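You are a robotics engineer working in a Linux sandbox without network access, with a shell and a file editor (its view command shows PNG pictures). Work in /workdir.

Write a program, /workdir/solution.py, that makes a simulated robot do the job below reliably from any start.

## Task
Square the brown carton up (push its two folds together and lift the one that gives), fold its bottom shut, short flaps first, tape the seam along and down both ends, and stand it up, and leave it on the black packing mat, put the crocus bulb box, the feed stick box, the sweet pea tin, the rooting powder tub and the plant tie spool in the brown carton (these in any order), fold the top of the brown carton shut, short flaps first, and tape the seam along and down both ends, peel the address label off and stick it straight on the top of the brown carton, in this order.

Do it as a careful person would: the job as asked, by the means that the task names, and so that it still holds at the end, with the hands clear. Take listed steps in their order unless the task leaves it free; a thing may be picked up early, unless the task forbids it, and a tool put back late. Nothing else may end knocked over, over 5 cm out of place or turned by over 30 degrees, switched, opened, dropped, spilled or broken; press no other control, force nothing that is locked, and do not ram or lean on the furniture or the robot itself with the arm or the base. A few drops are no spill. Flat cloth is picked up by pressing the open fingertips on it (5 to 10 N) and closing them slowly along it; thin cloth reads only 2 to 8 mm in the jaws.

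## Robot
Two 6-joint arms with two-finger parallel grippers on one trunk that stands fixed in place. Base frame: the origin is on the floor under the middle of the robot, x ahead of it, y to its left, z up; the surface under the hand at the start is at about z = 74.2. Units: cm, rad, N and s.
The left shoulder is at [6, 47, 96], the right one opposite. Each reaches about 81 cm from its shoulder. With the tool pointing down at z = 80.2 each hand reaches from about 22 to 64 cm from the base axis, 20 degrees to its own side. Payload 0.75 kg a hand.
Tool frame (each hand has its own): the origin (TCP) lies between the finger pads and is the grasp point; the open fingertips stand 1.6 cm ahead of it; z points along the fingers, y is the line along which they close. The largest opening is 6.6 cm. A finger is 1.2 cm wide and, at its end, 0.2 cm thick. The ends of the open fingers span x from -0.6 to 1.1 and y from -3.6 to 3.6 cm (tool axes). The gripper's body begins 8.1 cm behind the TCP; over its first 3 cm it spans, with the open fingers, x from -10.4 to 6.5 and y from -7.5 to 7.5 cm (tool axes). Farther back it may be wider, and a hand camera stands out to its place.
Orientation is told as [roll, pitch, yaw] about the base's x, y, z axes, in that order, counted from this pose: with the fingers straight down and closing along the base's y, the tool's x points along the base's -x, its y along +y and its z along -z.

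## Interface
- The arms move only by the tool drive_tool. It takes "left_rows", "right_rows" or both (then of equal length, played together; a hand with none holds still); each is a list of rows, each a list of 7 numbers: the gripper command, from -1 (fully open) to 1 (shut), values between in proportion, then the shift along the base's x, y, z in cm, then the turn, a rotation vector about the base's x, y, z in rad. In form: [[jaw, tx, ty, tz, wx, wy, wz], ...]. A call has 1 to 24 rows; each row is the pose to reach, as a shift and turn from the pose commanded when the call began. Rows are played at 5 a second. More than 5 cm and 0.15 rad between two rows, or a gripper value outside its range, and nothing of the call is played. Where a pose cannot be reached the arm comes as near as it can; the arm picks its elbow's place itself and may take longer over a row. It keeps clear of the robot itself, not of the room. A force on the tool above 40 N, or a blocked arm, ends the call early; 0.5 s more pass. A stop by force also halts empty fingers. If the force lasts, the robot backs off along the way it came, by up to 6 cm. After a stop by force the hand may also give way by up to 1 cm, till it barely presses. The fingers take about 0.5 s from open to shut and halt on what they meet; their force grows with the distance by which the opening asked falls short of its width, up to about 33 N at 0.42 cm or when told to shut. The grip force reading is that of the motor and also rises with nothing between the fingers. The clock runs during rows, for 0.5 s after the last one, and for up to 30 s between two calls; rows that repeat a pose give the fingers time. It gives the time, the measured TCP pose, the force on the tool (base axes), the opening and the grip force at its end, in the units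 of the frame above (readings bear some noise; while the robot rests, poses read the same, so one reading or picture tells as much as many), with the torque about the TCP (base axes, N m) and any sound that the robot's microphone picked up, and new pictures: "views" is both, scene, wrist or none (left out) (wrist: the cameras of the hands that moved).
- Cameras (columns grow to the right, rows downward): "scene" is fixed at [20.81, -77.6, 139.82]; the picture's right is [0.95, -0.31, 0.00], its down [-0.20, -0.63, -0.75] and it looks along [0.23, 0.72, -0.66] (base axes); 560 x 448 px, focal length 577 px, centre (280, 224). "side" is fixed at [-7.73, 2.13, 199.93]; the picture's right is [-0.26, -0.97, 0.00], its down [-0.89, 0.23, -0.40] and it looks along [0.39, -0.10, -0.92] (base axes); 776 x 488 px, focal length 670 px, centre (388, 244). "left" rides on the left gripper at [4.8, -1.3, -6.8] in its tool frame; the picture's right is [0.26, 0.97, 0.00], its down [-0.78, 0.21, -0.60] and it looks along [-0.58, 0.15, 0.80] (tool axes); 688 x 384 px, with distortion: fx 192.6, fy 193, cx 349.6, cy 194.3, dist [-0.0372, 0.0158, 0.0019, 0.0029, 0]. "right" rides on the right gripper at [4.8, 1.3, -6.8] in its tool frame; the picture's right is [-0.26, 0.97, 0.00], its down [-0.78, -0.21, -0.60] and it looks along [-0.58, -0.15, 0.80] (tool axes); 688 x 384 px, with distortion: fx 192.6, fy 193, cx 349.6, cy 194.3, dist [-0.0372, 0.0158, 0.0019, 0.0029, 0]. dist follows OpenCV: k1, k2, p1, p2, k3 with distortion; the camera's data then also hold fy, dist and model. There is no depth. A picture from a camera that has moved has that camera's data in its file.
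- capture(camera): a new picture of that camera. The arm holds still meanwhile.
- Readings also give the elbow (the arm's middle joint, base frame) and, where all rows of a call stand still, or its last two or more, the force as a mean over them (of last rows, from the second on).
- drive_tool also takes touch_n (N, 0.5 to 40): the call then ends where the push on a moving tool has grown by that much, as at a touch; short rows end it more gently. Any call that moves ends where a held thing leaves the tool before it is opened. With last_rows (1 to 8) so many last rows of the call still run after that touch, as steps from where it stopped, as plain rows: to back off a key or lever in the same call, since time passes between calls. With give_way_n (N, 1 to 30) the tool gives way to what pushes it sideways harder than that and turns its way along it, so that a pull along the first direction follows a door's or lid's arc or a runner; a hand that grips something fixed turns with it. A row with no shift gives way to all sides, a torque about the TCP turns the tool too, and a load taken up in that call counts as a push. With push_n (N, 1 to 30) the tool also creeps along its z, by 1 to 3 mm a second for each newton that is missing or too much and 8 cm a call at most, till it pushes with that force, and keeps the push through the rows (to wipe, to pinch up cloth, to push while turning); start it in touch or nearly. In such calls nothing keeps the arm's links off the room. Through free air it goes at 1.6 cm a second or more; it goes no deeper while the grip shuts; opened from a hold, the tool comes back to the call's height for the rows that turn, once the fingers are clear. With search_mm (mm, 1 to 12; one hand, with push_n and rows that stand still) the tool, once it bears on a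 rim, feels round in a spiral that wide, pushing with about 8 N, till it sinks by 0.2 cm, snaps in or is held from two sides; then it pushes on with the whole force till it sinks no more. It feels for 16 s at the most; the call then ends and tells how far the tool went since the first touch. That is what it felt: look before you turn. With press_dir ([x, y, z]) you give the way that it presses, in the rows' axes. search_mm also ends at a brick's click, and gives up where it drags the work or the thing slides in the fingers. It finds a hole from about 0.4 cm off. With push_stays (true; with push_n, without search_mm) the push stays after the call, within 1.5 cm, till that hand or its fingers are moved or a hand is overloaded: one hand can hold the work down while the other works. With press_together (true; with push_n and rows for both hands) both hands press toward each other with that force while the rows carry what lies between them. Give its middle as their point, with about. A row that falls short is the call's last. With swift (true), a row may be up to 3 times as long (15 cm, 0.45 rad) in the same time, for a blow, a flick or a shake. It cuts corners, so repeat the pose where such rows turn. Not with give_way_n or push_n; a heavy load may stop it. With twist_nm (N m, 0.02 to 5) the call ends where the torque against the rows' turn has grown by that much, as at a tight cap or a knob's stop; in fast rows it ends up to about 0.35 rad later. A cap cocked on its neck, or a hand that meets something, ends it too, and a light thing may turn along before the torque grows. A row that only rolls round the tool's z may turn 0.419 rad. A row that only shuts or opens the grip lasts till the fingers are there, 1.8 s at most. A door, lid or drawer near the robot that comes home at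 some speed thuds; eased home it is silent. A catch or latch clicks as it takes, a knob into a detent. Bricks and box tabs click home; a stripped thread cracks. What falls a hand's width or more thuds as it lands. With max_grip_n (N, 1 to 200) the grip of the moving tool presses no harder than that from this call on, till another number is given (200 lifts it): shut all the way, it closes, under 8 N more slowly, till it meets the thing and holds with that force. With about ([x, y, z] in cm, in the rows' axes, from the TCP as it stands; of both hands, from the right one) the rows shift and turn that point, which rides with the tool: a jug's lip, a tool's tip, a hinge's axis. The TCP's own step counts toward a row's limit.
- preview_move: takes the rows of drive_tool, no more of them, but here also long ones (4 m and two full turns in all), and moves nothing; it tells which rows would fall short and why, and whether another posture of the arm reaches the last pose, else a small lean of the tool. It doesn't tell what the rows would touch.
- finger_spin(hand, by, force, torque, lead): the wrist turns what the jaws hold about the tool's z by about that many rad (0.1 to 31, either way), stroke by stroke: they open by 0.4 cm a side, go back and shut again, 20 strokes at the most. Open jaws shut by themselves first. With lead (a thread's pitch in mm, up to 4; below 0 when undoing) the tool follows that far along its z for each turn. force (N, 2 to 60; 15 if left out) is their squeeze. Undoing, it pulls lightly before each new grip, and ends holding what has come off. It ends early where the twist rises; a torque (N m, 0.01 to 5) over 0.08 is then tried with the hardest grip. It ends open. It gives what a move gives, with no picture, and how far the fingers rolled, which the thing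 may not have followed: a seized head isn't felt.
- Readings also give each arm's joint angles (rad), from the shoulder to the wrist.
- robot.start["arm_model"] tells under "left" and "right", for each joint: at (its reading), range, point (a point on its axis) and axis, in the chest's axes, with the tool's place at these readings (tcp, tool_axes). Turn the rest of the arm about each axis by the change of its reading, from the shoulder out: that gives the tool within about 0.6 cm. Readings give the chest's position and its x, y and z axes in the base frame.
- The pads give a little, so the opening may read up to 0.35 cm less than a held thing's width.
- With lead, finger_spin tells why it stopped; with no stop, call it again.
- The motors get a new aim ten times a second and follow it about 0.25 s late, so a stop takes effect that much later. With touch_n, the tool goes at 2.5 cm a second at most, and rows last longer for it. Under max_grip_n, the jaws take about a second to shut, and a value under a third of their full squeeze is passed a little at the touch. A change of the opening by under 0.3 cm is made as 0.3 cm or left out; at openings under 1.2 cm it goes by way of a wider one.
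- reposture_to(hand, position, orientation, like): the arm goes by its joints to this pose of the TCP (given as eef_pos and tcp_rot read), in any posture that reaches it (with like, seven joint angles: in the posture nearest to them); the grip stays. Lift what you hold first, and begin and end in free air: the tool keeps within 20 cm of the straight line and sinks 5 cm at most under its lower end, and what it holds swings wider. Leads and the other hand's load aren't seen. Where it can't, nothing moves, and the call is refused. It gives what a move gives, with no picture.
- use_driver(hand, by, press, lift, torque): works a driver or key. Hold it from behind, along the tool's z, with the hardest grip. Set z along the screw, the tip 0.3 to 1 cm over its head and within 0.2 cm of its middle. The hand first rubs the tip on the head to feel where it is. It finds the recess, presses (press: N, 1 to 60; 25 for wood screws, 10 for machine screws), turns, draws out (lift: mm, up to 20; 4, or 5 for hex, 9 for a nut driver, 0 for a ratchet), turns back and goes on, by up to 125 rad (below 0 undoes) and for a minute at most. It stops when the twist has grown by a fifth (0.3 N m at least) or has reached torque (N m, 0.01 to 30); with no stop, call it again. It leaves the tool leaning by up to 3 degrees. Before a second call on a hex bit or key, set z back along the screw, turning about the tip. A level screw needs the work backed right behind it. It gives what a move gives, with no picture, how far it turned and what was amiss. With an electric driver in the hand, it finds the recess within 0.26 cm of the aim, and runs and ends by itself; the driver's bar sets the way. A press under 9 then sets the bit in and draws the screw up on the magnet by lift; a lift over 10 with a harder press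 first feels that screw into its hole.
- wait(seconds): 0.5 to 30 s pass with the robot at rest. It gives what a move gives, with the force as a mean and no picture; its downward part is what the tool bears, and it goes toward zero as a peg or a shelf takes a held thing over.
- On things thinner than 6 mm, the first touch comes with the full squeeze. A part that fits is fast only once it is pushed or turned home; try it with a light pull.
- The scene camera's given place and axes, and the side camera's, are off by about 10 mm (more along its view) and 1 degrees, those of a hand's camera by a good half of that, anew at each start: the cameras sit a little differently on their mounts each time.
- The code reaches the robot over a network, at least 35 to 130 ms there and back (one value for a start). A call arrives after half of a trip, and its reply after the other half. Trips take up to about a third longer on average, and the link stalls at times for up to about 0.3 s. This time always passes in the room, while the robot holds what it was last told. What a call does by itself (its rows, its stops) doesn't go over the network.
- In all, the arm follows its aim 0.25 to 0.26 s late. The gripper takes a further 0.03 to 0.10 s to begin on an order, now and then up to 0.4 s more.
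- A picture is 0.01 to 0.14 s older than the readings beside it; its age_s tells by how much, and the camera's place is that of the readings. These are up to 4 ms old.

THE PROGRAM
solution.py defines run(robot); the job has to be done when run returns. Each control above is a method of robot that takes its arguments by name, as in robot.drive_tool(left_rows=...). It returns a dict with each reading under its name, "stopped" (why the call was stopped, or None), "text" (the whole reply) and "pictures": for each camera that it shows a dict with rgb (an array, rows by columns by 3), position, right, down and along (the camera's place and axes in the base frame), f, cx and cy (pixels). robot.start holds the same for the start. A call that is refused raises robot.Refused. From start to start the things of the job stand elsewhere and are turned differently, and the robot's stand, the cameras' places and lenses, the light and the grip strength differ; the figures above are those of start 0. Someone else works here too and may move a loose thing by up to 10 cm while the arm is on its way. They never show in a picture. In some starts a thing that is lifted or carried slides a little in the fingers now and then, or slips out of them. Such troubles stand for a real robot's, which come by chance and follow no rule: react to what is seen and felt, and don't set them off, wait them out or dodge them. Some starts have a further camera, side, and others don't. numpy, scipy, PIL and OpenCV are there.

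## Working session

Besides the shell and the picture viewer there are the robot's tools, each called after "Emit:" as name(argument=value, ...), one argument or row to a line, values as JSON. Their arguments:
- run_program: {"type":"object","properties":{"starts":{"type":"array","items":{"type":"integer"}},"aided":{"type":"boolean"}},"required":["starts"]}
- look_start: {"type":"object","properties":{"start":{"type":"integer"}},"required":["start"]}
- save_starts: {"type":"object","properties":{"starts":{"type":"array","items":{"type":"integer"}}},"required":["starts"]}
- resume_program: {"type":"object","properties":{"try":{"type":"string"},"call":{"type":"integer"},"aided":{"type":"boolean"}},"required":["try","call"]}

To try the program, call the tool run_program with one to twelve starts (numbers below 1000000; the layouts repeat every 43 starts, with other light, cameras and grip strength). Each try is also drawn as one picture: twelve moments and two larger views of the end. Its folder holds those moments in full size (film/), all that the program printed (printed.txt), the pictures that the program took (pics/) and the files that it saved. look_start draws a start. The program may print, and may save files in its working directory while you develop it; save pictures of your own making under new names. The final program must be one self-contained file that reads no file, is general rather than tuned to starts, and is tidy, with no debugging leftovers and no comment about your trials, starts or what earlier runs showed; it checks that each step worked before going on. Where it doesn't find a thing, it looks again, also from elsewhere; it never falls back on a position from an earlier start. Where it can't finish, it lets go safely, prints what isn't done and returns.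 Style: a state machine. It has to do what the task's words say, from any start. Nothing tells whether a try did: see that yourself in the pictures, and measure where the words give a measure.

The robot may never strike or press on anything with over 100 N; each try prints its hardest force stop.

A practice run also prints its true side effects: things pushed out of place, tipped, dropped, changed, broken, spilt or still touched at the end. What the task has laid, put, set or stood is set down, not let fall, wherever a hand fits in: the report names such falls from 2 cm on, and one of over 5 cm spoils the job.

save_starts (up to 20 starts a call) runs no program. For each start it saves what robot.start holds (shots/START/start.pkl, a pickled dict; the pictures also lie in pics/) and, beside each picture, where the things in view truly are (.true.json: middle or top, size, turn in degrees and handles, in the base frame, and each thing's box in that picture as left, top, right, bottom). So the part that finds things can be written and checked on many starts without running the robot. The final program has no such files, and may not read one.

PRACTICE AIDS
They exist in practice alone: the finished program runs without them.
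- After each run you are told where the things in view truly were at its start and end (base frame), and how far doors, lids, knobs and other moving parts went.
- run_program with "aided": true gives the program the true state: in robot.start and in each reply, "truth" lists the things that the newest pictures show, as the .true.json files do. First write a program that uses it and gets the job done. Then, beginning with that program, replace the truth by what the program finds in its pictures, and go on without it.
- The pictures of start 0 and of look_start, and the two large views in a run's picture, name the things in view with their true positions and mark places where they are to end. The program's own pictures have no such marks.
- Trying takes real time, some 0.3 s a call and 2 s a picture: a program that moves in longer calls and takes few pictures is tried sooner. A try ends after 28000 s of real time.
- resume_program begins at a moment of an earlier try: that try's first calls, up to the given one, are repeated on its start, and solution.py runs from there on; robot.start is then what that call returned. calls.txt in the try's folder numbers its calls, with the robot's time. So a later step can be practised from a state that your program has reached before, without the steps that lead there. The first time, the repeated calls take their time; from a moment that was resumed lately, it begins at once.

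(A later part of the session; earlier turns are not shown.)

```bash
cd /workdir; cat dev/bot3.py dev/plan.py dev/wrap.py
```

```text
np.set_printoptions(suppress=True,linewidth=200,precision=2)
HANDS=('left','right')
X,Y,Z=np.eye(3)
O=np.zeros(3)
def V(*a): return np.array(a,float)
def rad(d): return np.radians(d)
def norm(v): return float(np.linalg.norm(v))
TIP=V(0,0,1.6)
BAND={'left':V(.0051,.0098,.0083,.0025,.0022,.006),'right':V(.0062,.0062,.0098,.0025,.0022,.003)}
SAG={'left':V(.007,.002,.009,.001),'right':V(.0005,-.0005,.006,.0027)}
SOFT=V(1,1,1,3.3,3,3)
def sag(h,q,load):
    p,F,ax,pt=fk(h,q,True); w=pt[3]
    def torque(c,k): return np.cross(c-pt,-Z)[:k].ravel().reshape(-1,3).__mul__(ax[:k]).sum(1).tolist()+[0]*(6-k)
    G=np.array([torque(pt[2],2),torque(w,3),torque(w+10*F[:,2],6),torque(w+10*F[:,0],6),torque(p+F@load[1],6)])/30
    return SOFT*(np.r_[SAG[h],load[0]]@G)
KP=V(86,265,227,70,75,15)
def jaw_for(w): return float(np.clip(1-2*w/6.6,-1,1))
class Unreachable(Exception): pass
class Arm:
    force=O; point=TIP; lost=False
    def __init__(s,h,r):
        s.h=h; s.read(r); s.aim=(s.p+0.9*Z,R0); s.goal=(s.p,s.R); s.gq=s.q.copy(); s.bias=np.zeros(6); s.side=np.zeros(6); s.load=(0,O); s.held=np.zeros((0,4))
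        s.jaw=1.0 if s.grip>3 else jaw_for(s.width)
    def read(s,r):
        h=s.h; s.p=np.array(r[h+'_eef_pos'],float); s.R=rpy2R(r[h+'_tcp_rot']); s.q=q6(r[h+'_joint angles'])
        q=ik(h,s.p,s.R,s.q)
        if q is not None and np.abs(q-s.q).max()<0.05: s.q=q
        s.F=np.array(r[h+'_contact_force'],float); s.T=np.array(r[h+'_ft_torque'],float); s.width=r[h+'_gripper_width']; s.grip=r[h+'_gripper_force']
    def at(s,off=TIP): return s.p+s.R@off
    def want(s,off=TIP): return s.goal[0]+s.goal[1]@off
    def plan(s,path):
        q0,side,bias,out,F=s.gq,s.side,s.bias,[],s.force
        for j,p,R,*f in path:
            F=f[0] if f else F
            q=ik(s.h,p,R,q0)
            if margin(q)<0: raise Unreachable('%s %s %s'%(s.h,p,q))
            side=np.clip(side+(q-q0)/0.0015,-1,1); bias=bias*np.exp(-norm(q-q0)/1.2); q0=q
            press=jac(s.h,q).T@np.r_[F,np.cross(R@s.point,F)]/100/KP
            out.append((j,fk(s.h,q-bias-sag(s.h,q,s.load)+BAND[s.h]*side+press),(p,R),q,side,bias,F))
        return out
    def line(s,wps,step=3.0,rstep=0.1,jaw=None,off=O):
        p0,Ra=s.goal; p0=p0+Ra@off; out=[]; j=s.jaw if jaw is None else jaw; F0=s.force
        for p,R,*f in wps:
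            p=p0 if p is None else np.array(p,float); R=Ra if R is None else R; F=f[0] if f else F0
            w=logR(R@Ra.T); a=norm(w); n=max(1,int(np.ceil(max((norm(p-p0)+a*norm(off))/step,a/rstep,norm(F-F0)/4))))
            for k in range(1,n+1):
                Rk=rotv(w*k/n)@Ra; out.append((j,p0+(p-p0)*k/n-Rk@off,Rk,F0+(F-F0)*k/n))
            p0,Ra,F0=p,R,F
        return out
    def felt(s):
        t=KP*(s.q-s.gq); J=jac(s.h,s.q); Jp=J[:3]+np.cross(J[3:].T,s.R@s.point).T; w=1/(KP*BAND[s.h])
        return s.force-np.linalg.lstsq(Jp.T*w[:,None]/100,t*w,rcond=None)[0]
    def here(s):
        s.goal=(s.p,s.R)
def blend(A,B,t): return A[0]+(B[0]-A[0])*t,rotv(logR(B[1]@A[1].T)*t)@A[1]
def shorten(plans):
    out={a:[] for a in plans}; was={a:a.aim for a in plans}
    for rows in zip(*plans.values()):
        n=int(max(max(norm(r[1][0]-was[a][0])/4.9,norm(logR(r[1][1]@was[a][1].T))/0.147) for a,r in zip(plans,rows)))+1
        for a,r in zip(plans,rows):
            out[a]+=[(r[0],blend(was[a],r[1],k/n),*r[2:]) for k in range(1,n)]+[r]; was[a]=r[1]
    return out
class Bot:
    def __init__(s, robot):
        s.r=robot; s.last=robot.start; s.truth=robot.start.get('truth',[]); s.n=0; s.pics=dict(robot.start.get('pictures',{}))
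        s.arm={h:Arm(h,robot.start) for h in HANDS}; s.L,s.R=s.arm['left'],s.arm['right']
    def keep(s): s.states[s.n]=pickle.dumps((s.n,{h:dict(a.__dict__) for h,a in s.arm.items()},s.mem))
    def take(s,r):
        s.n+=1; s.last=r; s.truth=r.get('truth',s.truth); s.pics.update(r.get('pictures',{}))
        if 'left_eef_pos' in r:
            for a in s.arm.values(): a.read(r)
    def play(s,paths,free=True,**kw):
        n=max(len(v) for v in paths.values())
        plans={a:a.plan(v+v[-1:]*(n-len(v))) for a,v in paths.items()}
        plans=shorten(plans); n=len(next(iter(plans.values())))
        for k in range(0,n,24):
            rows={a.h+'_rows':[[float(j),*map(float,p-a.aim[0]),*map(float,logR(R@a.aim[1].T))] for j,(p,R),*_ in v[k:k+24]] for a,v in plans.items()}
            opts=dict(kw)
            if k+24<n: opts.pop('views',None)
            s.keep(); s.take(s.r.drive_tool(**rows,**opts)); why=s.last['stopped']
            extra={k:v for k,v in s.last.items() if not k.startswith(('left_','right_','chest','right joints allow','left joints allow')) and not k.startswith('stop') and k not in('text','clock','truth','pictures','stopped')}
            if extra: print('  ++',s.n,str(extra)[:300])
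            if any('out of reach' in k for k in extra): raise Unreachable(str(extra))
            if why:
                'as much as was asked' in why or print('  STOP',s.n,why[:150])
                for a,v in plans.items():
                    v=v[k:k+24]; a.jaw=v[-1][0]
                    if "row's line" in why:
                        i=int(why.split('row')[1].split()[0].strip(':,'))-1; i=min(i,len(v)-1)
                        p0,Ra=v[i-1][1] if i else a.aim; p1,R1=v[i][1]; d=p1-p0
                        t=(a.p-p0)@d/max(d@d,1e-9) if d@d>1e-4 else 1
                        a.aim=(p0+d*t,rotv(logR(R1@Ra.T)*np.clip(t,0,1))@Ra); a.side=np.zeros(6)
                    else: a.aim=(a.p,a.R); a.side=np.zeros(6)
                    a.gq=ik(a.h,*a.aim,a.q)+a.bias+sag(a.h,a.q,a.load); a.goal=fk(a.h,a.gq); a.force=O; a.lost=True
                return False
            for a,v in plans.items(): a.jaw,a.aim,a.goal,a.gq,a.side,a.bias,a.force=v[k:k+24][-1]
        for a in plans:
            if (free is True or (free and a in free)) and a.lost:
                a.aim=fk(a.h,ik(a.h,*a.aim,a.q)+a.q-a.gq); a.gq=a.q.copy(); a.lost=False
            elif free is True or (free and a in free):
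                a.bias=a.bias+a.q-a.gq; a.gq=a.q.copy()
        return True
    def settle(s,arms,off=TIP,tol=0.12,n=3,**kw):
        for i in range(n):
            todo=[a for a in arms if norm(a.at(off)-a.want(off))>tol]
            if not todo: break
            s.play({a:[(a.jaw,*a.goal)] for a in todo},**kw)
    def go(s,a,p=None,R=None,jaw=None,step=3.0,rstep=0.1,hold=0,fix=0,say=False,off=TIP,tol=0.12,F=None,**kw):
        path=a.line([(p,R,a.force if F is None else F)],step,rstep,jaw,off); path+=path[-1:]*hold
        ok=s.play({a:path},**kw)
        if ok and fix: s.settle([a],off,tol,fix)
        if say: print('#%d'%s.n,a.h,'at',a.at(off),'err',a.at(off)-a.want(off),np.round(np.degrees(logR(a.R@a.goal[1].T))),'F',a.F,'w',a.width)
        return ok
    def rel(s,a,d,**kw): return s.go(a,a.want(kw.get('off',TIP))+np.array(d,float),**kw)
    def both(s,dl,dr,step=1.0,**kw):
        return s.play({a:a.line([(a.goal[0]+np.array(d,float),None)],step) for a,d in ((s.L,dl),(s.R,dr))},**kw)
    def jaws(s,want,rows=1,**kw):
        s.keep(); s.take(s.r.drive_tool(**{a.h+'_rows':[[float(j),0,0,0,0,0,0]]*rows for a,j in want.items()},**kw))
        for a,j in want.items(): a.jaw=j
        if s.last['stopped']: print('  STOP',s.n,s.last['stopped'])
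    def snap(s,*cams):
        for c in cams: s.keep(); s.take(s.r.capture(camera=c))
    def wait(s,t): s.keep(); s.take(s.r.wait(seconds=t))
    def T(s,name):
        for t in s.truth:
            if t['name']==name: return t
    def show(s,tag='',names=('brown carton',)):
        o=[]
        for t in s.truth:
            n=t['name']
            if n in names: o.append('_%s %s y%d t%d'%(n.split()[-1],t['centre'],t['yaw'],t['tilt']))
            elif 'now' in t: o.append('%s:%d'%(''.join(w[0] for w in n.split()[2:]),t['now']))
        print('#%d'%s.n,tag,' '.join(sorted(o)))
    def wall(s):
        for n,f in (('left',1),('right',1),('back',-1)):
            t=s.T('brown carton %s wall'%n)
            if t: return t['now'] if f>0 else round(180-t['now'],1)
    def feel(s,a,d,most,off=TIP,step=0.3,lag=0.25):
        d=unit(d)
        for i in range(int(most/step+0.5)):
            s.rel(a,d*step,off=off,free=False)
            if (a.want(off)-a.at(off))@d>lag: return True
        return False
class Box:
    def __init__(s,centre,size,R=np.eye(3),round=False):
        s.c,s.half,s.R,s.round=np.array(centre,float),np.array(size,float)/2,R,round
    def dist(s,P):
        Q=np.abs((P-s.c)@s.R)
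        d=np.stack([np.hypot(Q[...,0],Q[...,1])-s.half[0],Q[...,2]-s.half[2]],-1) if s.round else Q-s.half
        return np.linalg.norm(np.maximum(d,0),axis=-1)+np.minimum(d.max(-1),0)
BODY=np.array([[x,y,-9.8,1.8] for x in (-2,2) for y in (-5.9,-3,0,3,5.9)]+[[-5.3,0,-11.5,2.6],[-8,1,-11,2.6],[-8,-1,-11,2.6],[4.6,0,-8.6,2.1],[0,0,-13,3.2],[0,0,-16.5,3.2],[0,0,-20,3.6]])
FINGER=np.array([[0,.2,1.0,.7],[-.1,.55,-.8,1.1],[-.3,1.0,-3.2,1.7],[-.5,1.4,-6.2,2.2]])
def hand_balls(width):
    f=FINGER+[0,width/2,0,0]
    return np.vstack([f,f*[1,-1,1,1],BODY])
def arm_balls(h,q,hand):
    p,F,_,pt=fk(h,q,True); k=np.linspace(0,1,7)[1:,None]
    links=np.vstack([pt[3]+(pt[2]-pt[3])*k,pt[2]+(pt[0]-pt[2])*k[:4]])
    return np.vstack([np.c_[p+hand[:,:3]@F.T,hand[:,3]],np.c_[links,np.full(len(links),3.6)]])
def solve(h,p,R,bend=1):
    q=ik(h,p,R)
    if q is not None and bend<0: q=ik(h,p,R,q+[0,0,0,-np.pi*np.sign(q[3]),-2*q[4],-np.pi*np.sign(q[5])])
    return q if margin(q)>0.04 and q[4]*bend>0.2 else None
class Planner:
    def __init__(s,a,boxes,balls,width):
        s.a,s.boxes,s.other=a,boxes,balls
        s.hand=np.vstack([hand_balls(width),a.held])
    def clear(s,qs):
        B=np.array([arm_balls(s.a.h,q,s.hand) for q in qs]); P,r=B[...,:3],B[...,3]
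        d=[(x.dist(P)-r).min(1) for x in s.boxes]
        d.append((np.linalg.norm(P[:,:,None]-s.other[:,:3],axis=-1)-r[...,None]-s.other[:,3]).min((1,2))-1.0)
        return np.array(d).T
    def ok(s,qs): return qs is not None and (s.clear(qs)>s.need).all()
    def joints(s,q0,q1):
        return np.linspace(q0,q1,int(np.abs((q1-q0)*[1,1,1,.5,.6,.4]).max()/0.05)+2)
    def straight(s,q0,q1):
        (p0,Ra),(p1,Rb)=fk(s.a.h,q0),fk(s.a.h,q1); w=logR(Rb@Ra.T); qs=[q0]
        for t in np.linspace(0,1,int(max(norm(p1-p0)/2,norm(w)/0.08))+2)[1:]:
            q=ik(s.a.h,p0+(p1-p0)*t,rotv(w*t)@Ra,qs[-1])
            if margin(q)<0.02 or q[4]*np.sign(q0[4])<0.2 or np.abs(q-qs[-1]).max()>0.25: return None
            qs.append(q)
        return np.array(qs) if np.abs(qs[-1]-q1).max()<0.01 else None
    def link(s,q0,q1):
        for way in (s.straight,s.joints):
            qs=way(q0,q1)
            if s.ok(qs): return qs
    def route(s,q0,q1,gap=2.0):
        s.need=np.minimum(gap,s.clear([q0,q1]).min(0)-0.15)
        qs=s.link(q0,q1)
        if qs is not None: return qs
        rng=np.random.default_rng(0); ends=[[q0[None]],[q1[None]]]; found=[]
        for i in range(600):
            tree,other=ends[i%2],ends[1-i%2]; stem=tree[rng.integers(len(tree))]
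            t=rng.uniform(0,0.6)*(rng.random()<0.7); p,R=fk(s.a.h,stem[-1]+t*(other[0][0]-stem[-1]))
            q=solve(s.a.h,p+(rng.normal(size=3)+[0,0,0.8])*rng.uniform(2,9),rotv(rng.normal(size=3)*0.15)@R,np.sign(q0[4]))
            if q is None or not s.ok([q]): continue
            leg=s.link(stem[-1],q)
            if leg is None: continue
            tree.append(np.vstack([stem,leg[1:]]))
            for far in [other[0],min(other,key=lambda v:norm(v[-1]-q))]:
                leg=s.link(q,far[-1])
                if leg is not None:
                    qs=np.vstack([tree[-1],leg[1:],far[::-1][1:]]); found.append(qs[::-1] if i%2 else qs); break
            if len(found)>=4: break
        if not found: raise Unreachable('no way for the %s arm'%s.a.h)
        qs=min(found,key=len)
        for i in range(12):
            j,k=sorted(rng.integers(len(qs),size=2))
            leg=s.link(qs[j],qs[k]) if k>j+3 else None
            if leg is not None and len(leg)<=k-j: qs=np.vstack([qs[:j],leg,qs[k+1:]])
        return qs
def timed(h,qs,speed=1.0):
    P=[fk(h,q) for q in qs]
    d=[max(norm(b[0]-a[0])/4.0,norm(logR(b[1]@a[1].T))/0.125,np.abs(v).max()/0.16)/speed for a,b,v in zip(P,P[1:],np.diff(qs,axis=0))]
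    t=np.r_[0,np.cumsum(d)]; w=np.r_[0.5,np.ones(int(t[-1])),0.6,0.25]; ts=np.cumsum(w)/w.sum()*t[-1]
    return [fk(h,np.array([np.interp(x,t,qs[:,j]) for j in range(6)])) for x in ts]
def travel(b,goals,skip=(),speed=1.0,gap=2.0,**kw):
    """goals: {arm:(point,R,off,jaw)}"""
    boxes=[x for k,x in b.world.items() if k not in skip]; routes={}; at={a:a.gq for a in (b.L,b.R)}; hands={}
    for a,(p,R,off,jaw) in goals.items():
        q=solve(a.h,p-R@off,R,np.sign(a.gq[4]))
        if q is None: raise Unreachable('%s %s %s'%(a.h,p,ik(a.h,p-R@off,R)))
        o=b.R if a is b.L else b.L; jaw=a.jaw if jaw is None else jaw
        pl=Planner(a,boxes,arm_balls(o.h,at[o],np.vstack([hand_balls(o.width),o.held])),max(a.width,3.3*(1-jaw))); hands[a]=pl.hand
        routes[a]=[(jaw,*x) for x in timed(a.h,pl.route(ik(a.h,*a.goal,a.gq),q,gap),speed)]; at[a]=q
    if len(routes)==2:
        n=max(map(len,routes.values())); B=[np.array([arm_balls(a.h,v[3],hands[a]) for v in a.plan(r+r[-1:]*(n-len(r)))]) for a,r in routes.items()]
        d=np.linalg.norm(B[0][:,:,None,:3]-B[1][:,None,:,:3],axis=-1)-B[0][:,:,None,3]-B[1][:,None,:,3]
        if d.min()>min(4,d[0].min()-0.2,d[-1].min()-0.2): return b.play(routes,**kw)
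    return all(b.play({a:r},**kw) for a,r in routes.items())
def reposture(b,a,p,R,bend):
    q=solve(a.h,p,R,bend)
    if q is None: raise Unreachable('reposture %s'%ik(a.h,p,R))
    b.keep(); b.take(b.r.reposture_to(hand=a.h,position=p.tolist(),orientation=R2rpy(R).tolist(),like=[q[0],q[1],0.0,*map(float,q[2:])]))
    a.aim=(p,R); a.gq=a.q.copy(); a.goal=(a.p,a.R); a.side=np.zeros(6); a.bias=np.zeros(6); a.lost=True
def room(mat):
    m=V(mat[0],mat[1],0)
    return dict(table=Box(V(60,0,64.1),(200,300,20.2)),platform=Box(V(0,0,72),(41,120,20)),pole=Box(V(-8,0,120),(10,10,90)),
        planter=Box(m+V(18.5,48,124),(26,26,50),round=True),card=Box(m+V(31,14,85),(22,42,24)),printer=Box(m+V(24,-10,78),(16,14,8.5)))
import pickle,base64,traceback,sys,types
_m=types.ModuleType('solmod'); _m.__dict__.update(globals()); sys.modules['solmod']=_m
for _v in list(globals().values()):
    if isinstance(_v,type) and _v.__module__==__name__: _v.__module__='solmod'
def run(robot):
    b=Bot(robot); b.mem={}; b.states={}
    if RESUME:
        n,arms,b.mem=pickle.loads(base64.b64decode(RESUME)); b.n=n
        for h in arms: b.arm[h].__dict__.update(arms[h])
    b.world=b.mem.setdefault('world',{})
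    try: main(b)
    except Exception as e: print('Traceback',type(e).__name__,e,[(f.name,f.lineno) for f in traceback.extract_tb(e.__traceback__)][1:])
    b.keep(); pickle.dump(b.states,open('states.pkl','wb'))
```

```bash
cd /workdir; for f in sq fl gun tp e43 e45; do echo "#### $f"; cat dev/$f.py; done
```

```text
#### sq
EL,ER=V(0.6,0,1.6),V(0,-3.3,1.6)
def lean(Rc,sign,deg,x): return Rc@frame([0,sign*np.sin(rad(deg)),-np.cos(rad(deg))],x)
def pop(b):
    L,R=b.L,b.R
    b.snap('side')
    t=b.T('brown carton'); a=rad(t['yaw']+90); Rc=Rz(a); c=V(*t['centre'][:2],74.2)
    u=Rc@Y; v=Rc@X
    RL=lean(Rc,-1,18,-Y); RR=lean(Rc,1,14,-X)
    tipL=c+u*11.6; tipR=c-u*27.0
    b.play({L:L.line([(tipL+4*Z,RL)],jaw=-0.6,off=EL),R:R.line([(tipR+4*Z,RR)],jaw=-1,off=ER)})
    b.play({L:L.line([(tipL+1.2*Z,RL)],1,off=EL),R:R.line([(tipR+1.0*Z,RR)],1,off=ER)}); b.settle([L,R])
    b.feel(L,-Z,2,EL); b.feel(R,-Z,2,ER); z0=L.at(EL)[2]-0.37,R.at(ER)[2]-0.05
    b.go(L,V(*tipL[:2],z0[0]+0.39),off=EL,fix=2,tol=0.08)
    b.go(R,V(*tipR[:2],z0[1]+0.87),off=ER,fix=2,tol=0.08)
    gap=lambda:(L.at(EL)-R.at(ER))@u
    while gap()>37.5: b.rel(R,0.4*u,off=ER,step=0.2)
    A=L.at(EL); C=R.at(ER)
    def squeeze(d,lift):
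        eL=A-L.at(EL); eR=C+lift*Z-R.at(ER)
        eL=eL-u*(eL@u); eR=eR-u*(eR@u); eL[2]=0
        return b.both(-d*1.3*u+0.6*eL,d*0.7*u+0.6*eR,0.5,free=False)
    b.both(-0.3*u,0.7*u,0.2,free=False)
    b.rel(R,2.5*Z+0.1*u,step=0.5,free=False)
    for i in range(20):
        ok=squeeze(0.2,2.5)
        if not ok or b.wall()>4 or norm(L.F)>35 or norm(R.F)>35: break
    return Rc,A,z0
def erect(b,Rc,z0):
    L,R=b.L,b.R; u=Rc@Y
    A=L.at(EL); B=A-22*u; B[2]=z0[1]+0.35
    def arc(t,r=15): return B+r*(-u*np.cos(rad(t))+Z*np.sin(rad(t)))
    def say(t): print(b.n,t,b.wall(),R.at(ER)-arc(t),R.F)
    b.play({L:L.line([(A-0.8*u-0.2*Z,None)],0.4,off=EL),R:R.line([(arc(25)+0.8*u,None)],0.6,off=ER)},free=False)
    b.play({L:L.line([(A-0.2*u,None)],0.4,off=EL),R:R.line([(arc(t)+0.3*u,None) for t in range(30,71,5)],2,off=ER)},free=False); say(70)
    ts=np.linspace(70,92,9)[1:]
    b.play({L:L.line([(A-0.2*u,lean(Rc,-1,38,-Y))],off=EL,rstep=0.05),R:R.line([(arc(t)-0.3*Z*(t-70)/22,lean(Rc,1,14-8*(t-70)/22,-X)) for t in ts]+[(arc(92)-1.3*Z,None)],2,off=ER)},free=False); say(92)
    b.play({L:L.line([(A+4*u+4*Z,None),(A+18*u+18*Z,None)],off=EL)})
    b.play({R:R.line([(arc(t)-dz*Z,None) for t,dz in ((100,1.3),(110,1.1),(120,0.9),(132,0.8))],1,off=ER)},free=False); say(132)
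    b.wait(6)
    b.play({R:R.line([(arc(t)-dz*Z,None) for t,dz in ((120,0.2),(110,0),(100,-0.3))]+[(arc(90)-u+3*Z,None),(arc(90)-12*u+8*Z,None)],2,off=ER)}); say(90)
def flip(b):
    L,R=b.L,b.R
    b.snap('side')
    w=V(*b.T('brown carton back wall')['centre']); Rc=Rz(rad(b.T('brown carton')['yaw']+90))
    R1=Rc@frame(X,-Y); g=w+Rc@V(-5.4,0,0)
    b.go(R,V(24,-25,100),R1,off=O,jaw=-0.8)
    b.go(R,g+Rc@V(-10.5,0,2.2),off=O,say=1); b.snap('right'); b.play({R:R.line([(g+Rc@V(-4,0,2.0),None),(g-2*Rc@X,None),(g,None)],2)}); b.settle([R])
    b.go(R,jaw=1,hold=2,free=False,say=1); b.snap('right')
    R2=frame(-Z,-X)
    b.play({R:R.line([(g+V(0,0,6),None),(V(34,-8,101),Rc@Ry(rad(35))@frame(X,-Y)),(V(39,-15,101),R2),(V(39,-15,94),R2)],2.5)}); b.snap('scene','side'); b.show()
    b.go(R,V(39,-15,92.8),off=O,fix=1); b.show(); b.go(R,V(39,-15,92.2),off=O,free=False,say=1); b.show()
    b.go(R,jaw=0,hold=2,free=False); b.rel(R,12*Z); b.snap('scene','side','right'); b.show()
#### fl
import os; DRY=os.getcwd().endswith('/tmp')
def cframe(b,yaw):
    b.snap('side','scene') if False else b.snap('side')
    ws={n:b.T('brown carton %s wall'%n) for n in ('left','right','back')}; ws['front']=b.T('brown carton')
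    if ws['left'] and ws['right'] and ws['left']['centre'][2]>77: l,r=V(*ws['left']['centre']),V(*ws['right']['centre']); c=(l+r)/2; e=unit((l-r)*[1,1,0])
    elif ws['back'] and ws['front'] and ws['back']['centre'][2]>77: c=(V(*ws['back']['centre'])+ws['front']['centre'])/2; e=Rz(rad(ws['front']['yaw']))@X
    else: print('no truth'); return b.mem['c']
    e=e*np.sign(e@Rz(rad(yaw))@X)
    return c+5*Z,e,np.cross(Z,e)
def leaning(out,deg,x): return frame(-Z*np.cos(rad(deg))-out*np.sin(rad(deg)),x)
def onflap(h,out,t,r,Rt,deep=0):
    m=out*np.cos(rad(t))+Z*np.sin(rad(t))
    return h+r*(-out*np.sin(rad(t))+Z*np.cos(rad(t)))+(0.6*abs(Rt[:,0]@m)+0.18-deep)*m
def azim(d): return V(np.cos(rad(d)),np.sin(rad(d)),0)
def fold(b,a,h,out,xdir,swing=O,lean=42,short=True,hold=3,dbg=False,shut=2.1,t0=0):
    al=rad(24); face=-out*np.cos(al)+Z*np.sin(al); Rv=rotv(np.cross(Z,swing))@frame(-Z,xdir); N=7 if short else 13
    def Rt(l): return rotv(np.cross(out,Z)*rad(l))@Rv
    off=V(0,-np.sign(Rv[:,1]@out)*3.5,1.6)
    def P(i,u): return h-out*i+Z*u
    def edge(t,f,up=0): return P(7.5*np.sin(rad(t)),7.5*np.cos(rad(t))+up)-2.5*face,None,-N*f*(Z+0.2*out)
    def run(wps,tag):
        b.play({a:a.line(wps,1.0,off=off)},free=False)
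        if dbg: b.snap('side'); b.show(tag); print(a.at(off)-a.want(off),a.felt())
    travel(b,{a:(edge(t0-5,0,3)[0],Rt(lean),off,-1)})
    b.go(a,edge(t0,0,1)[0],off=off,fix=1)
    run([edge(t0,0),edge(t0+2,0.5)],0); run([edge(12,1)],12); run([edge(20,1),edge(30,0.8)],30)
    run([edge(t,0.6) for t in (40,50,60)],60)
    run([(P(5.4,1.5),Rt(lean*0.7),-N*0.7*Z),(P(5.4,0.7),Rt(10 if short else 25)),(P(5.4,0.1),Rt(0 if short else 20))],90)
    if short:
        b.play({a:a.line([(P(4.2,-3.0),rotv(np.cross(Z,xdir)*rad(10))@Rv)],1.5,off=off)},free=False); b.jaws({a:jaw_for(shut)})
        if dbg: b.snap('side'); b.show('squeezed')
    b.wait(hold)
    if short: b.jaws({a:jaw_for(5.5)}); b.rel(a,12*Z,F=O)
    else: b.play({a:a.line([(P(3.5,3.5),None,O),(P(3,7),Rt(30)),(P(6,11),Rt(30))],2,off=off)})
def press_both(b,c,e,n,at=-5,lean=40,N=18):
    L=b.L; Rt=leaning(-e,lean,Z); p=c+at*e+0.55*Z
    travel(b,{L:(p+8*Z,Rt,TIP,-1)},skip=('carton',))
    b.go(L,p+5*Z,step=1.5,free=False); b.go(L,p,F=-N*Z,step=1,free=False,say=1); print(L.felt())
def needlean(h,p,toward,least=0,far=57.8):
    for l in range(least,61,2):
        if norm(p+21.6*(Z*np.cos(rad(l))+toward*np.sin(rad(l)))-SH[h])<far: break
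    return l
def gapof(b,paths):
    B=[np.array([arm_balls(a.h,v[3],hand_balls(3.3*(1-v[0]))) for v in a.plan(r)]) for a,r in paths.items()]; k=min(map(len,B)); B=[x[:k] for x in B]
    D=np.linalg.norm(B[0][:,:,None,:3]-B[1][:,None,:,:3],axis=-1)-B[0][:,:,None,3]-B[1][:,None,:,3]
    if DRY: print([(round(d.min(),1),*map(int,np.unravel_index(d.argmin(),d.shape))) for d in D])
    return D.min((1,2))
SPIN=-20
def close_long(b,c,e,n,t0=-45,dbg=True):
    L,R=b.L,b.R; out={L:n,R:-n}; jaw={L:1,R:-1}
    d=0.64*n-0.77*e; Rt={L:leaning(d,50,-0.77*n-0.64*e)@Rz(rad(SPIN)),R:leaning(-n,24,-n)}
    def W(a,t,f=0,up=0,back=0):
        o=out[a]; m=o*np.cos(rad(t))+Z*np.sin(rad(t)); k=np.clip((t-40)/45,0,1)
        p=c+0.35*Z+7.7*o+(5.3-0.8*k)*(Z*np.cos(rad(t))-o*np.sin(rad(t)))+0.5*m+up*Z+back*o+e*(-2.2*k if a is L else 1.2*k)
        return p-Rt[a]@TIP,Rt[a],-f*m
    def both(steps,tag,**kw):
        paths={a:[(jaw[a],*W(a,*x)) for x in steps] for a in (L,R)}; print('gap',gapof(b,paths).min())
        b.play(paths,**kw)
        if dbg: b.snap('side'); b.show(tag); print([(a.at()-a.want(),a.felt()) for a in (L,R)])
    travel(b,{a:(*W(a,t0,0,4,3)[:2],O,jaw[a]) for a in (R,L)}); b.settle([L,R])
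    both([(t0,0,2,2),(t0,0,0.5,1)]+[(t,2) for t in np.arange(t0,41,8)],40,free=False)
    both([(t,f) for t,f in zip(np.linspace(46,90,8),np.linspace(4,12,8))]+[(90,12)]*2,90,free=False)
    b.play({R:R.line([(R.want()+2.5*e,None)],1.5,off=TIP),L:[(1,*W(L,*x)) for x in [(88,8),(86,4),(80,0),(70,0,0.5),(60,0,1,1),(50,0,2,2)]]},free=(L,))
    Rp=leaning(-e,48,-Z); p=c-5*e+0.55*Z
    b.play({L:L.line([(p+6.5*Z+2*n,Rp)],jaw=-1,off=TIP)}); b.go(L,p+2.5*Z+n,step=1.5,F=-2*Z,free=False); b.go(L,p,F=-16*Z,step=1,free=False,say=1)
    b.play({R:R.line([(R.want(),None,O),(R.want()+5*Z-3*n,None)],off=TIP)}); b.snap('side'); b.show('held')
#### gun
def gunR(th,travel=-X):
    gx=-np.sin(rad(th))*travel-np.cos(rad(th))*Z; gy=np.sin(rad(th))*Z-np.cos(rad(th))*travel
    return np.column_stack([gx,gy,np.cross(gx,gy)])
G2T=np.diag([1.0,-1.0,-1.0])
def gstate(b):
    t=b.T('red tape gun'); return t and (t['centre'],t['yaw'],t['tilt'],t['handles'])
def rollup(roller,Rg,R1,s0):
    w=logR(R1@Rg.T); path=[]
    for s in np.linspace(s0,1,17):
        Rk=rotv(w*s)@Rg; gz=Rk[:,2]
        path.append((V(*roller[:2],74.1+1.2*np.sqrt(1-gz[2]**2)),Rk@G2T))
    return path
def takegun(b,e,gxg=-18.6):
    R=b.R; t=b.T('red tape gun') or dict(centre=[42.9,-35.8],yaw=5)
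    Rg=Rz(rad(t['yaw'])); roller=V(*t['centre'][:2],76.9)+Rg@V(14.15,-5.05,0)
    g=roller+Rg@V(gxg,3.36,-0.9); Rt=Rg@Rx(rad(9))@G2T
    travel(b,{R:(g+24*Z,R0,O,-0.3)}); reposture(b,R,g+20*Z,Rt,-1)
    b.go(R,g+8*Z,Rt,off=O); b.go(R,g+3*Z,off=O,fix=1); b.go(R,g,off=O,step=1,fix=1,say=1)
    b.jaws({R:1},2)
    off=G2T.T@(Rg.T@(roller-R.p)); foot=off+V(0,0,2.9); b.mem['off']=off; b.mem['gun']=(roller,Rg)
    R1=gunR(10,-e); path=rollup(roller,Rg,R1,0.12)
    R.load=(0.002,V(8.6,-0.6,-0.9))
    b.play({R:R.line(path,off=foot)},free=False)
    R.load=(0.005,V(8.6,-0.6,-0.9))
    b.go(R,V(*roller[:2],80),R1@G2T,off=foot,say=1)
    R.held=np.array([[18.6,3.36,-.9,3.2],[15,1,-.9,3.5],[8.1,-2.3,-.9,6.2],[-4.9,0,-.9,2.5],[-9,0,-.9,2]]); R.point=off
    return off
def look(b,a,target,frm,up=Z,jaw=-1):
    d=unit(np.array(target)-frm); R=frame(d,up); R=R@Ry(rad(17))
    b.go(a,frm-R@V(4.8,-1.3 if a.h=='left' else 1.3,-6.8),R,off=O,jaw=jaw)
def putgun(b,e):
    R=b.R; off=b.mem['off']; roller,Rg=b.mem['gun']; foot=off+V(0,0,2.9); R1=gunR(10,-e)
    travel(b,{R:(V(*roller[:2],82),R1@G2T,foot,None)})
    path=rollup(roller,Rg,R1,0.0)[::-1]
    b.go(R,path[0][0]+1.2*Z,off=foot,step=1.5,fix=1)
    R.load=(0.002,R.load[1]); R.held=np.zeros((0,4)); R.point=TIP
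    b.play({R:R.line(path[:-2],off=foot)},free=False)
    R.load=(0,O); g=roller+Rg@V(-18.6,3.36,-0.9); Rt=Rg@Rx(rad(9))@G2T
    b.go(R,g,Rt,off=O,step=1,free=False,say=1); b.jaws({R:-0.3},2); b.snap('scene'); print(gstate(b))
    b.go(R,g+20*Z,off=O)
#### tp
def gunner(b):
    L,R=b.L,b.R; c,e,n=b.mem['c']; off=b.mem['off']
    def W(s,z,th,fe=0,fz=0): return c+s*e+z*Z,gunR(th,-e)@G2T,fe*e+fz*Z
    def run(wps,*cams,step=1.0,free=False):
        b.play({R:R.line(wps,step,0.08,off=off)},free=free); b.snap(*cams); d=R.at(off)-c
        g=gstate(b); tr=''
        if g:
            v=V(*g[3][0])-g[0]; th=np.degrees(np.arctan2(-v@e,v[2]))-10.2; p=g[0]+gunR(th,-e)@V(14.15,-5.05,0)-c; tr=V(p@e,p@n,p[2],th)
        t=b.T('brown carton inside'); k=t and V(*t['top'])-c
        print(b.n,'s,n,z',V(d@e,d@n,d[2]),'true',tr,'F',R.F,'w',R.width,'carton',t and (V(k@e,k@n),t['yaw']))
    return W,run
#### e43
def main(b):
    L,R=b.L,b.R
    c,e,n=upright(b,-45); c=c+V(-0.8,0.7,0); e,n=azim(-45),azim(45)
    b.world['carton']=Box(c-1.5*Z,(23,16,18.3),np.column_stack([e,n,Z]))
    close_long(b,c,e,n,dbg=False)
    travel(b,{R:(V(38,-36,104),R0,O,-1)}); print(c,upright(b,-45)); b.mem['c']=c,e,n
    b.world['carton']=Box(c-4.8*Z,(23,16,11.2),np.column_stack([e,n,Z]))
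    off=takegun(b,e); W,run=gunner(b)
    travel(b,{R:(*W(15.5,-4.5,-10)[:2],off,None)}); b.settle([R],off); run([(None,None)],'scene',free=True)
    run([W(13.3,-4.5,-10),W(13.1,-4.5,-10,-3)],'scene')
    run([W(13.1,1.5,-10,-3),W(12.3,2.6,-10,-3,2),W(10,2.4,-10,-1,0),W(9,2.0,-10,0,-6),W(3,2.0,-5,0,-6)],'scene')
    b.go(L,F=O,free=False); b.rel(L,3*Z-e); b.show()
    Rt=leaning(azim(80),45,-Z); p=c+1*e+4*n+0.55*Z
    travel(b,{L:(p+azim(80)*10+10*Z,Rt,TIP,1)},skip=('carton',))
    run([W(-3,1.9,10,0,-6),W(-9,1.8,45,0,-6)],'scene'); b.show()
    b.go(L,p+1.5*Z); b.go(L,p,F=-12*Z,free=False)
    run([W(-11.35,1.8,52,0,-4),W(-12.6,1.3,55,0,-2),W(-12.8,0,55,2,0),W(-12.55,-1,55,3,0)],'scene')
    run([W(-12.55,-4.8,55,3,0)],'scene')
    for th in (40,32,24): run([W(-12.55-max(0,(36-th)*0.05),-4.8,th,3,0)],'scene')
    run([W(-14,-4.8,24),W(-17,-2,24),W(-17,6,24)],'scene','side',free=True); b.show()
    b.go(L,F=O,free=False); b.rel(L,6*Z+6*n); travel(b,{L:(V(35,25,104),R0,O,-1)})
    putgun(b,e)
    travel(b,{L:(c-20*e+8*Z,leaning(-e,25,e),O,-1)}); b.snap('left','scene','side')
#### e45
def main(b):
    L,R=b.L,b.R
    c,e,n=b.mem['c']; W,run=gunner(b)
    b.go(L,F=-16*Z,free=False)
    run([W(-11.35,1.8,55,0,-4),W(-12.8,1.3,58,0,-2),W(-13.2,0,60,0,0),W(-12.8,-0.6,60,0,0),W(-11.5,-0.6,60,4,0),W(-11.5,-4,60,4,0)],'scene')
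    for z,th in ((-4.4,55),(-4.8,50),(-5.2,45),(-5.6,40),(-6,36)): run([W(-11.5,z,th,4,0)],'scene')
    run([W(-14.5,-6,36),W(-17,-6,30)],'scene','side',free=True); b.show()
    run([W(-17,6,24)],'scene',free=True)
    b.go(L,F=O,free=False); b.rel(L,6*Z+6*n)
    travel(b,{R:(*W(-5,12,10)[:2],b.mem['off'],None)}); b.snap('side')
    travel(b,{R:(V(50,-35,92),gunR(10,-e)@G2T,b.mem['off'],None)})
    travel(b,{L:(c-19*e+2*Z,leaning(-e,35,-e),O,-1)}); b.snap('left')
```

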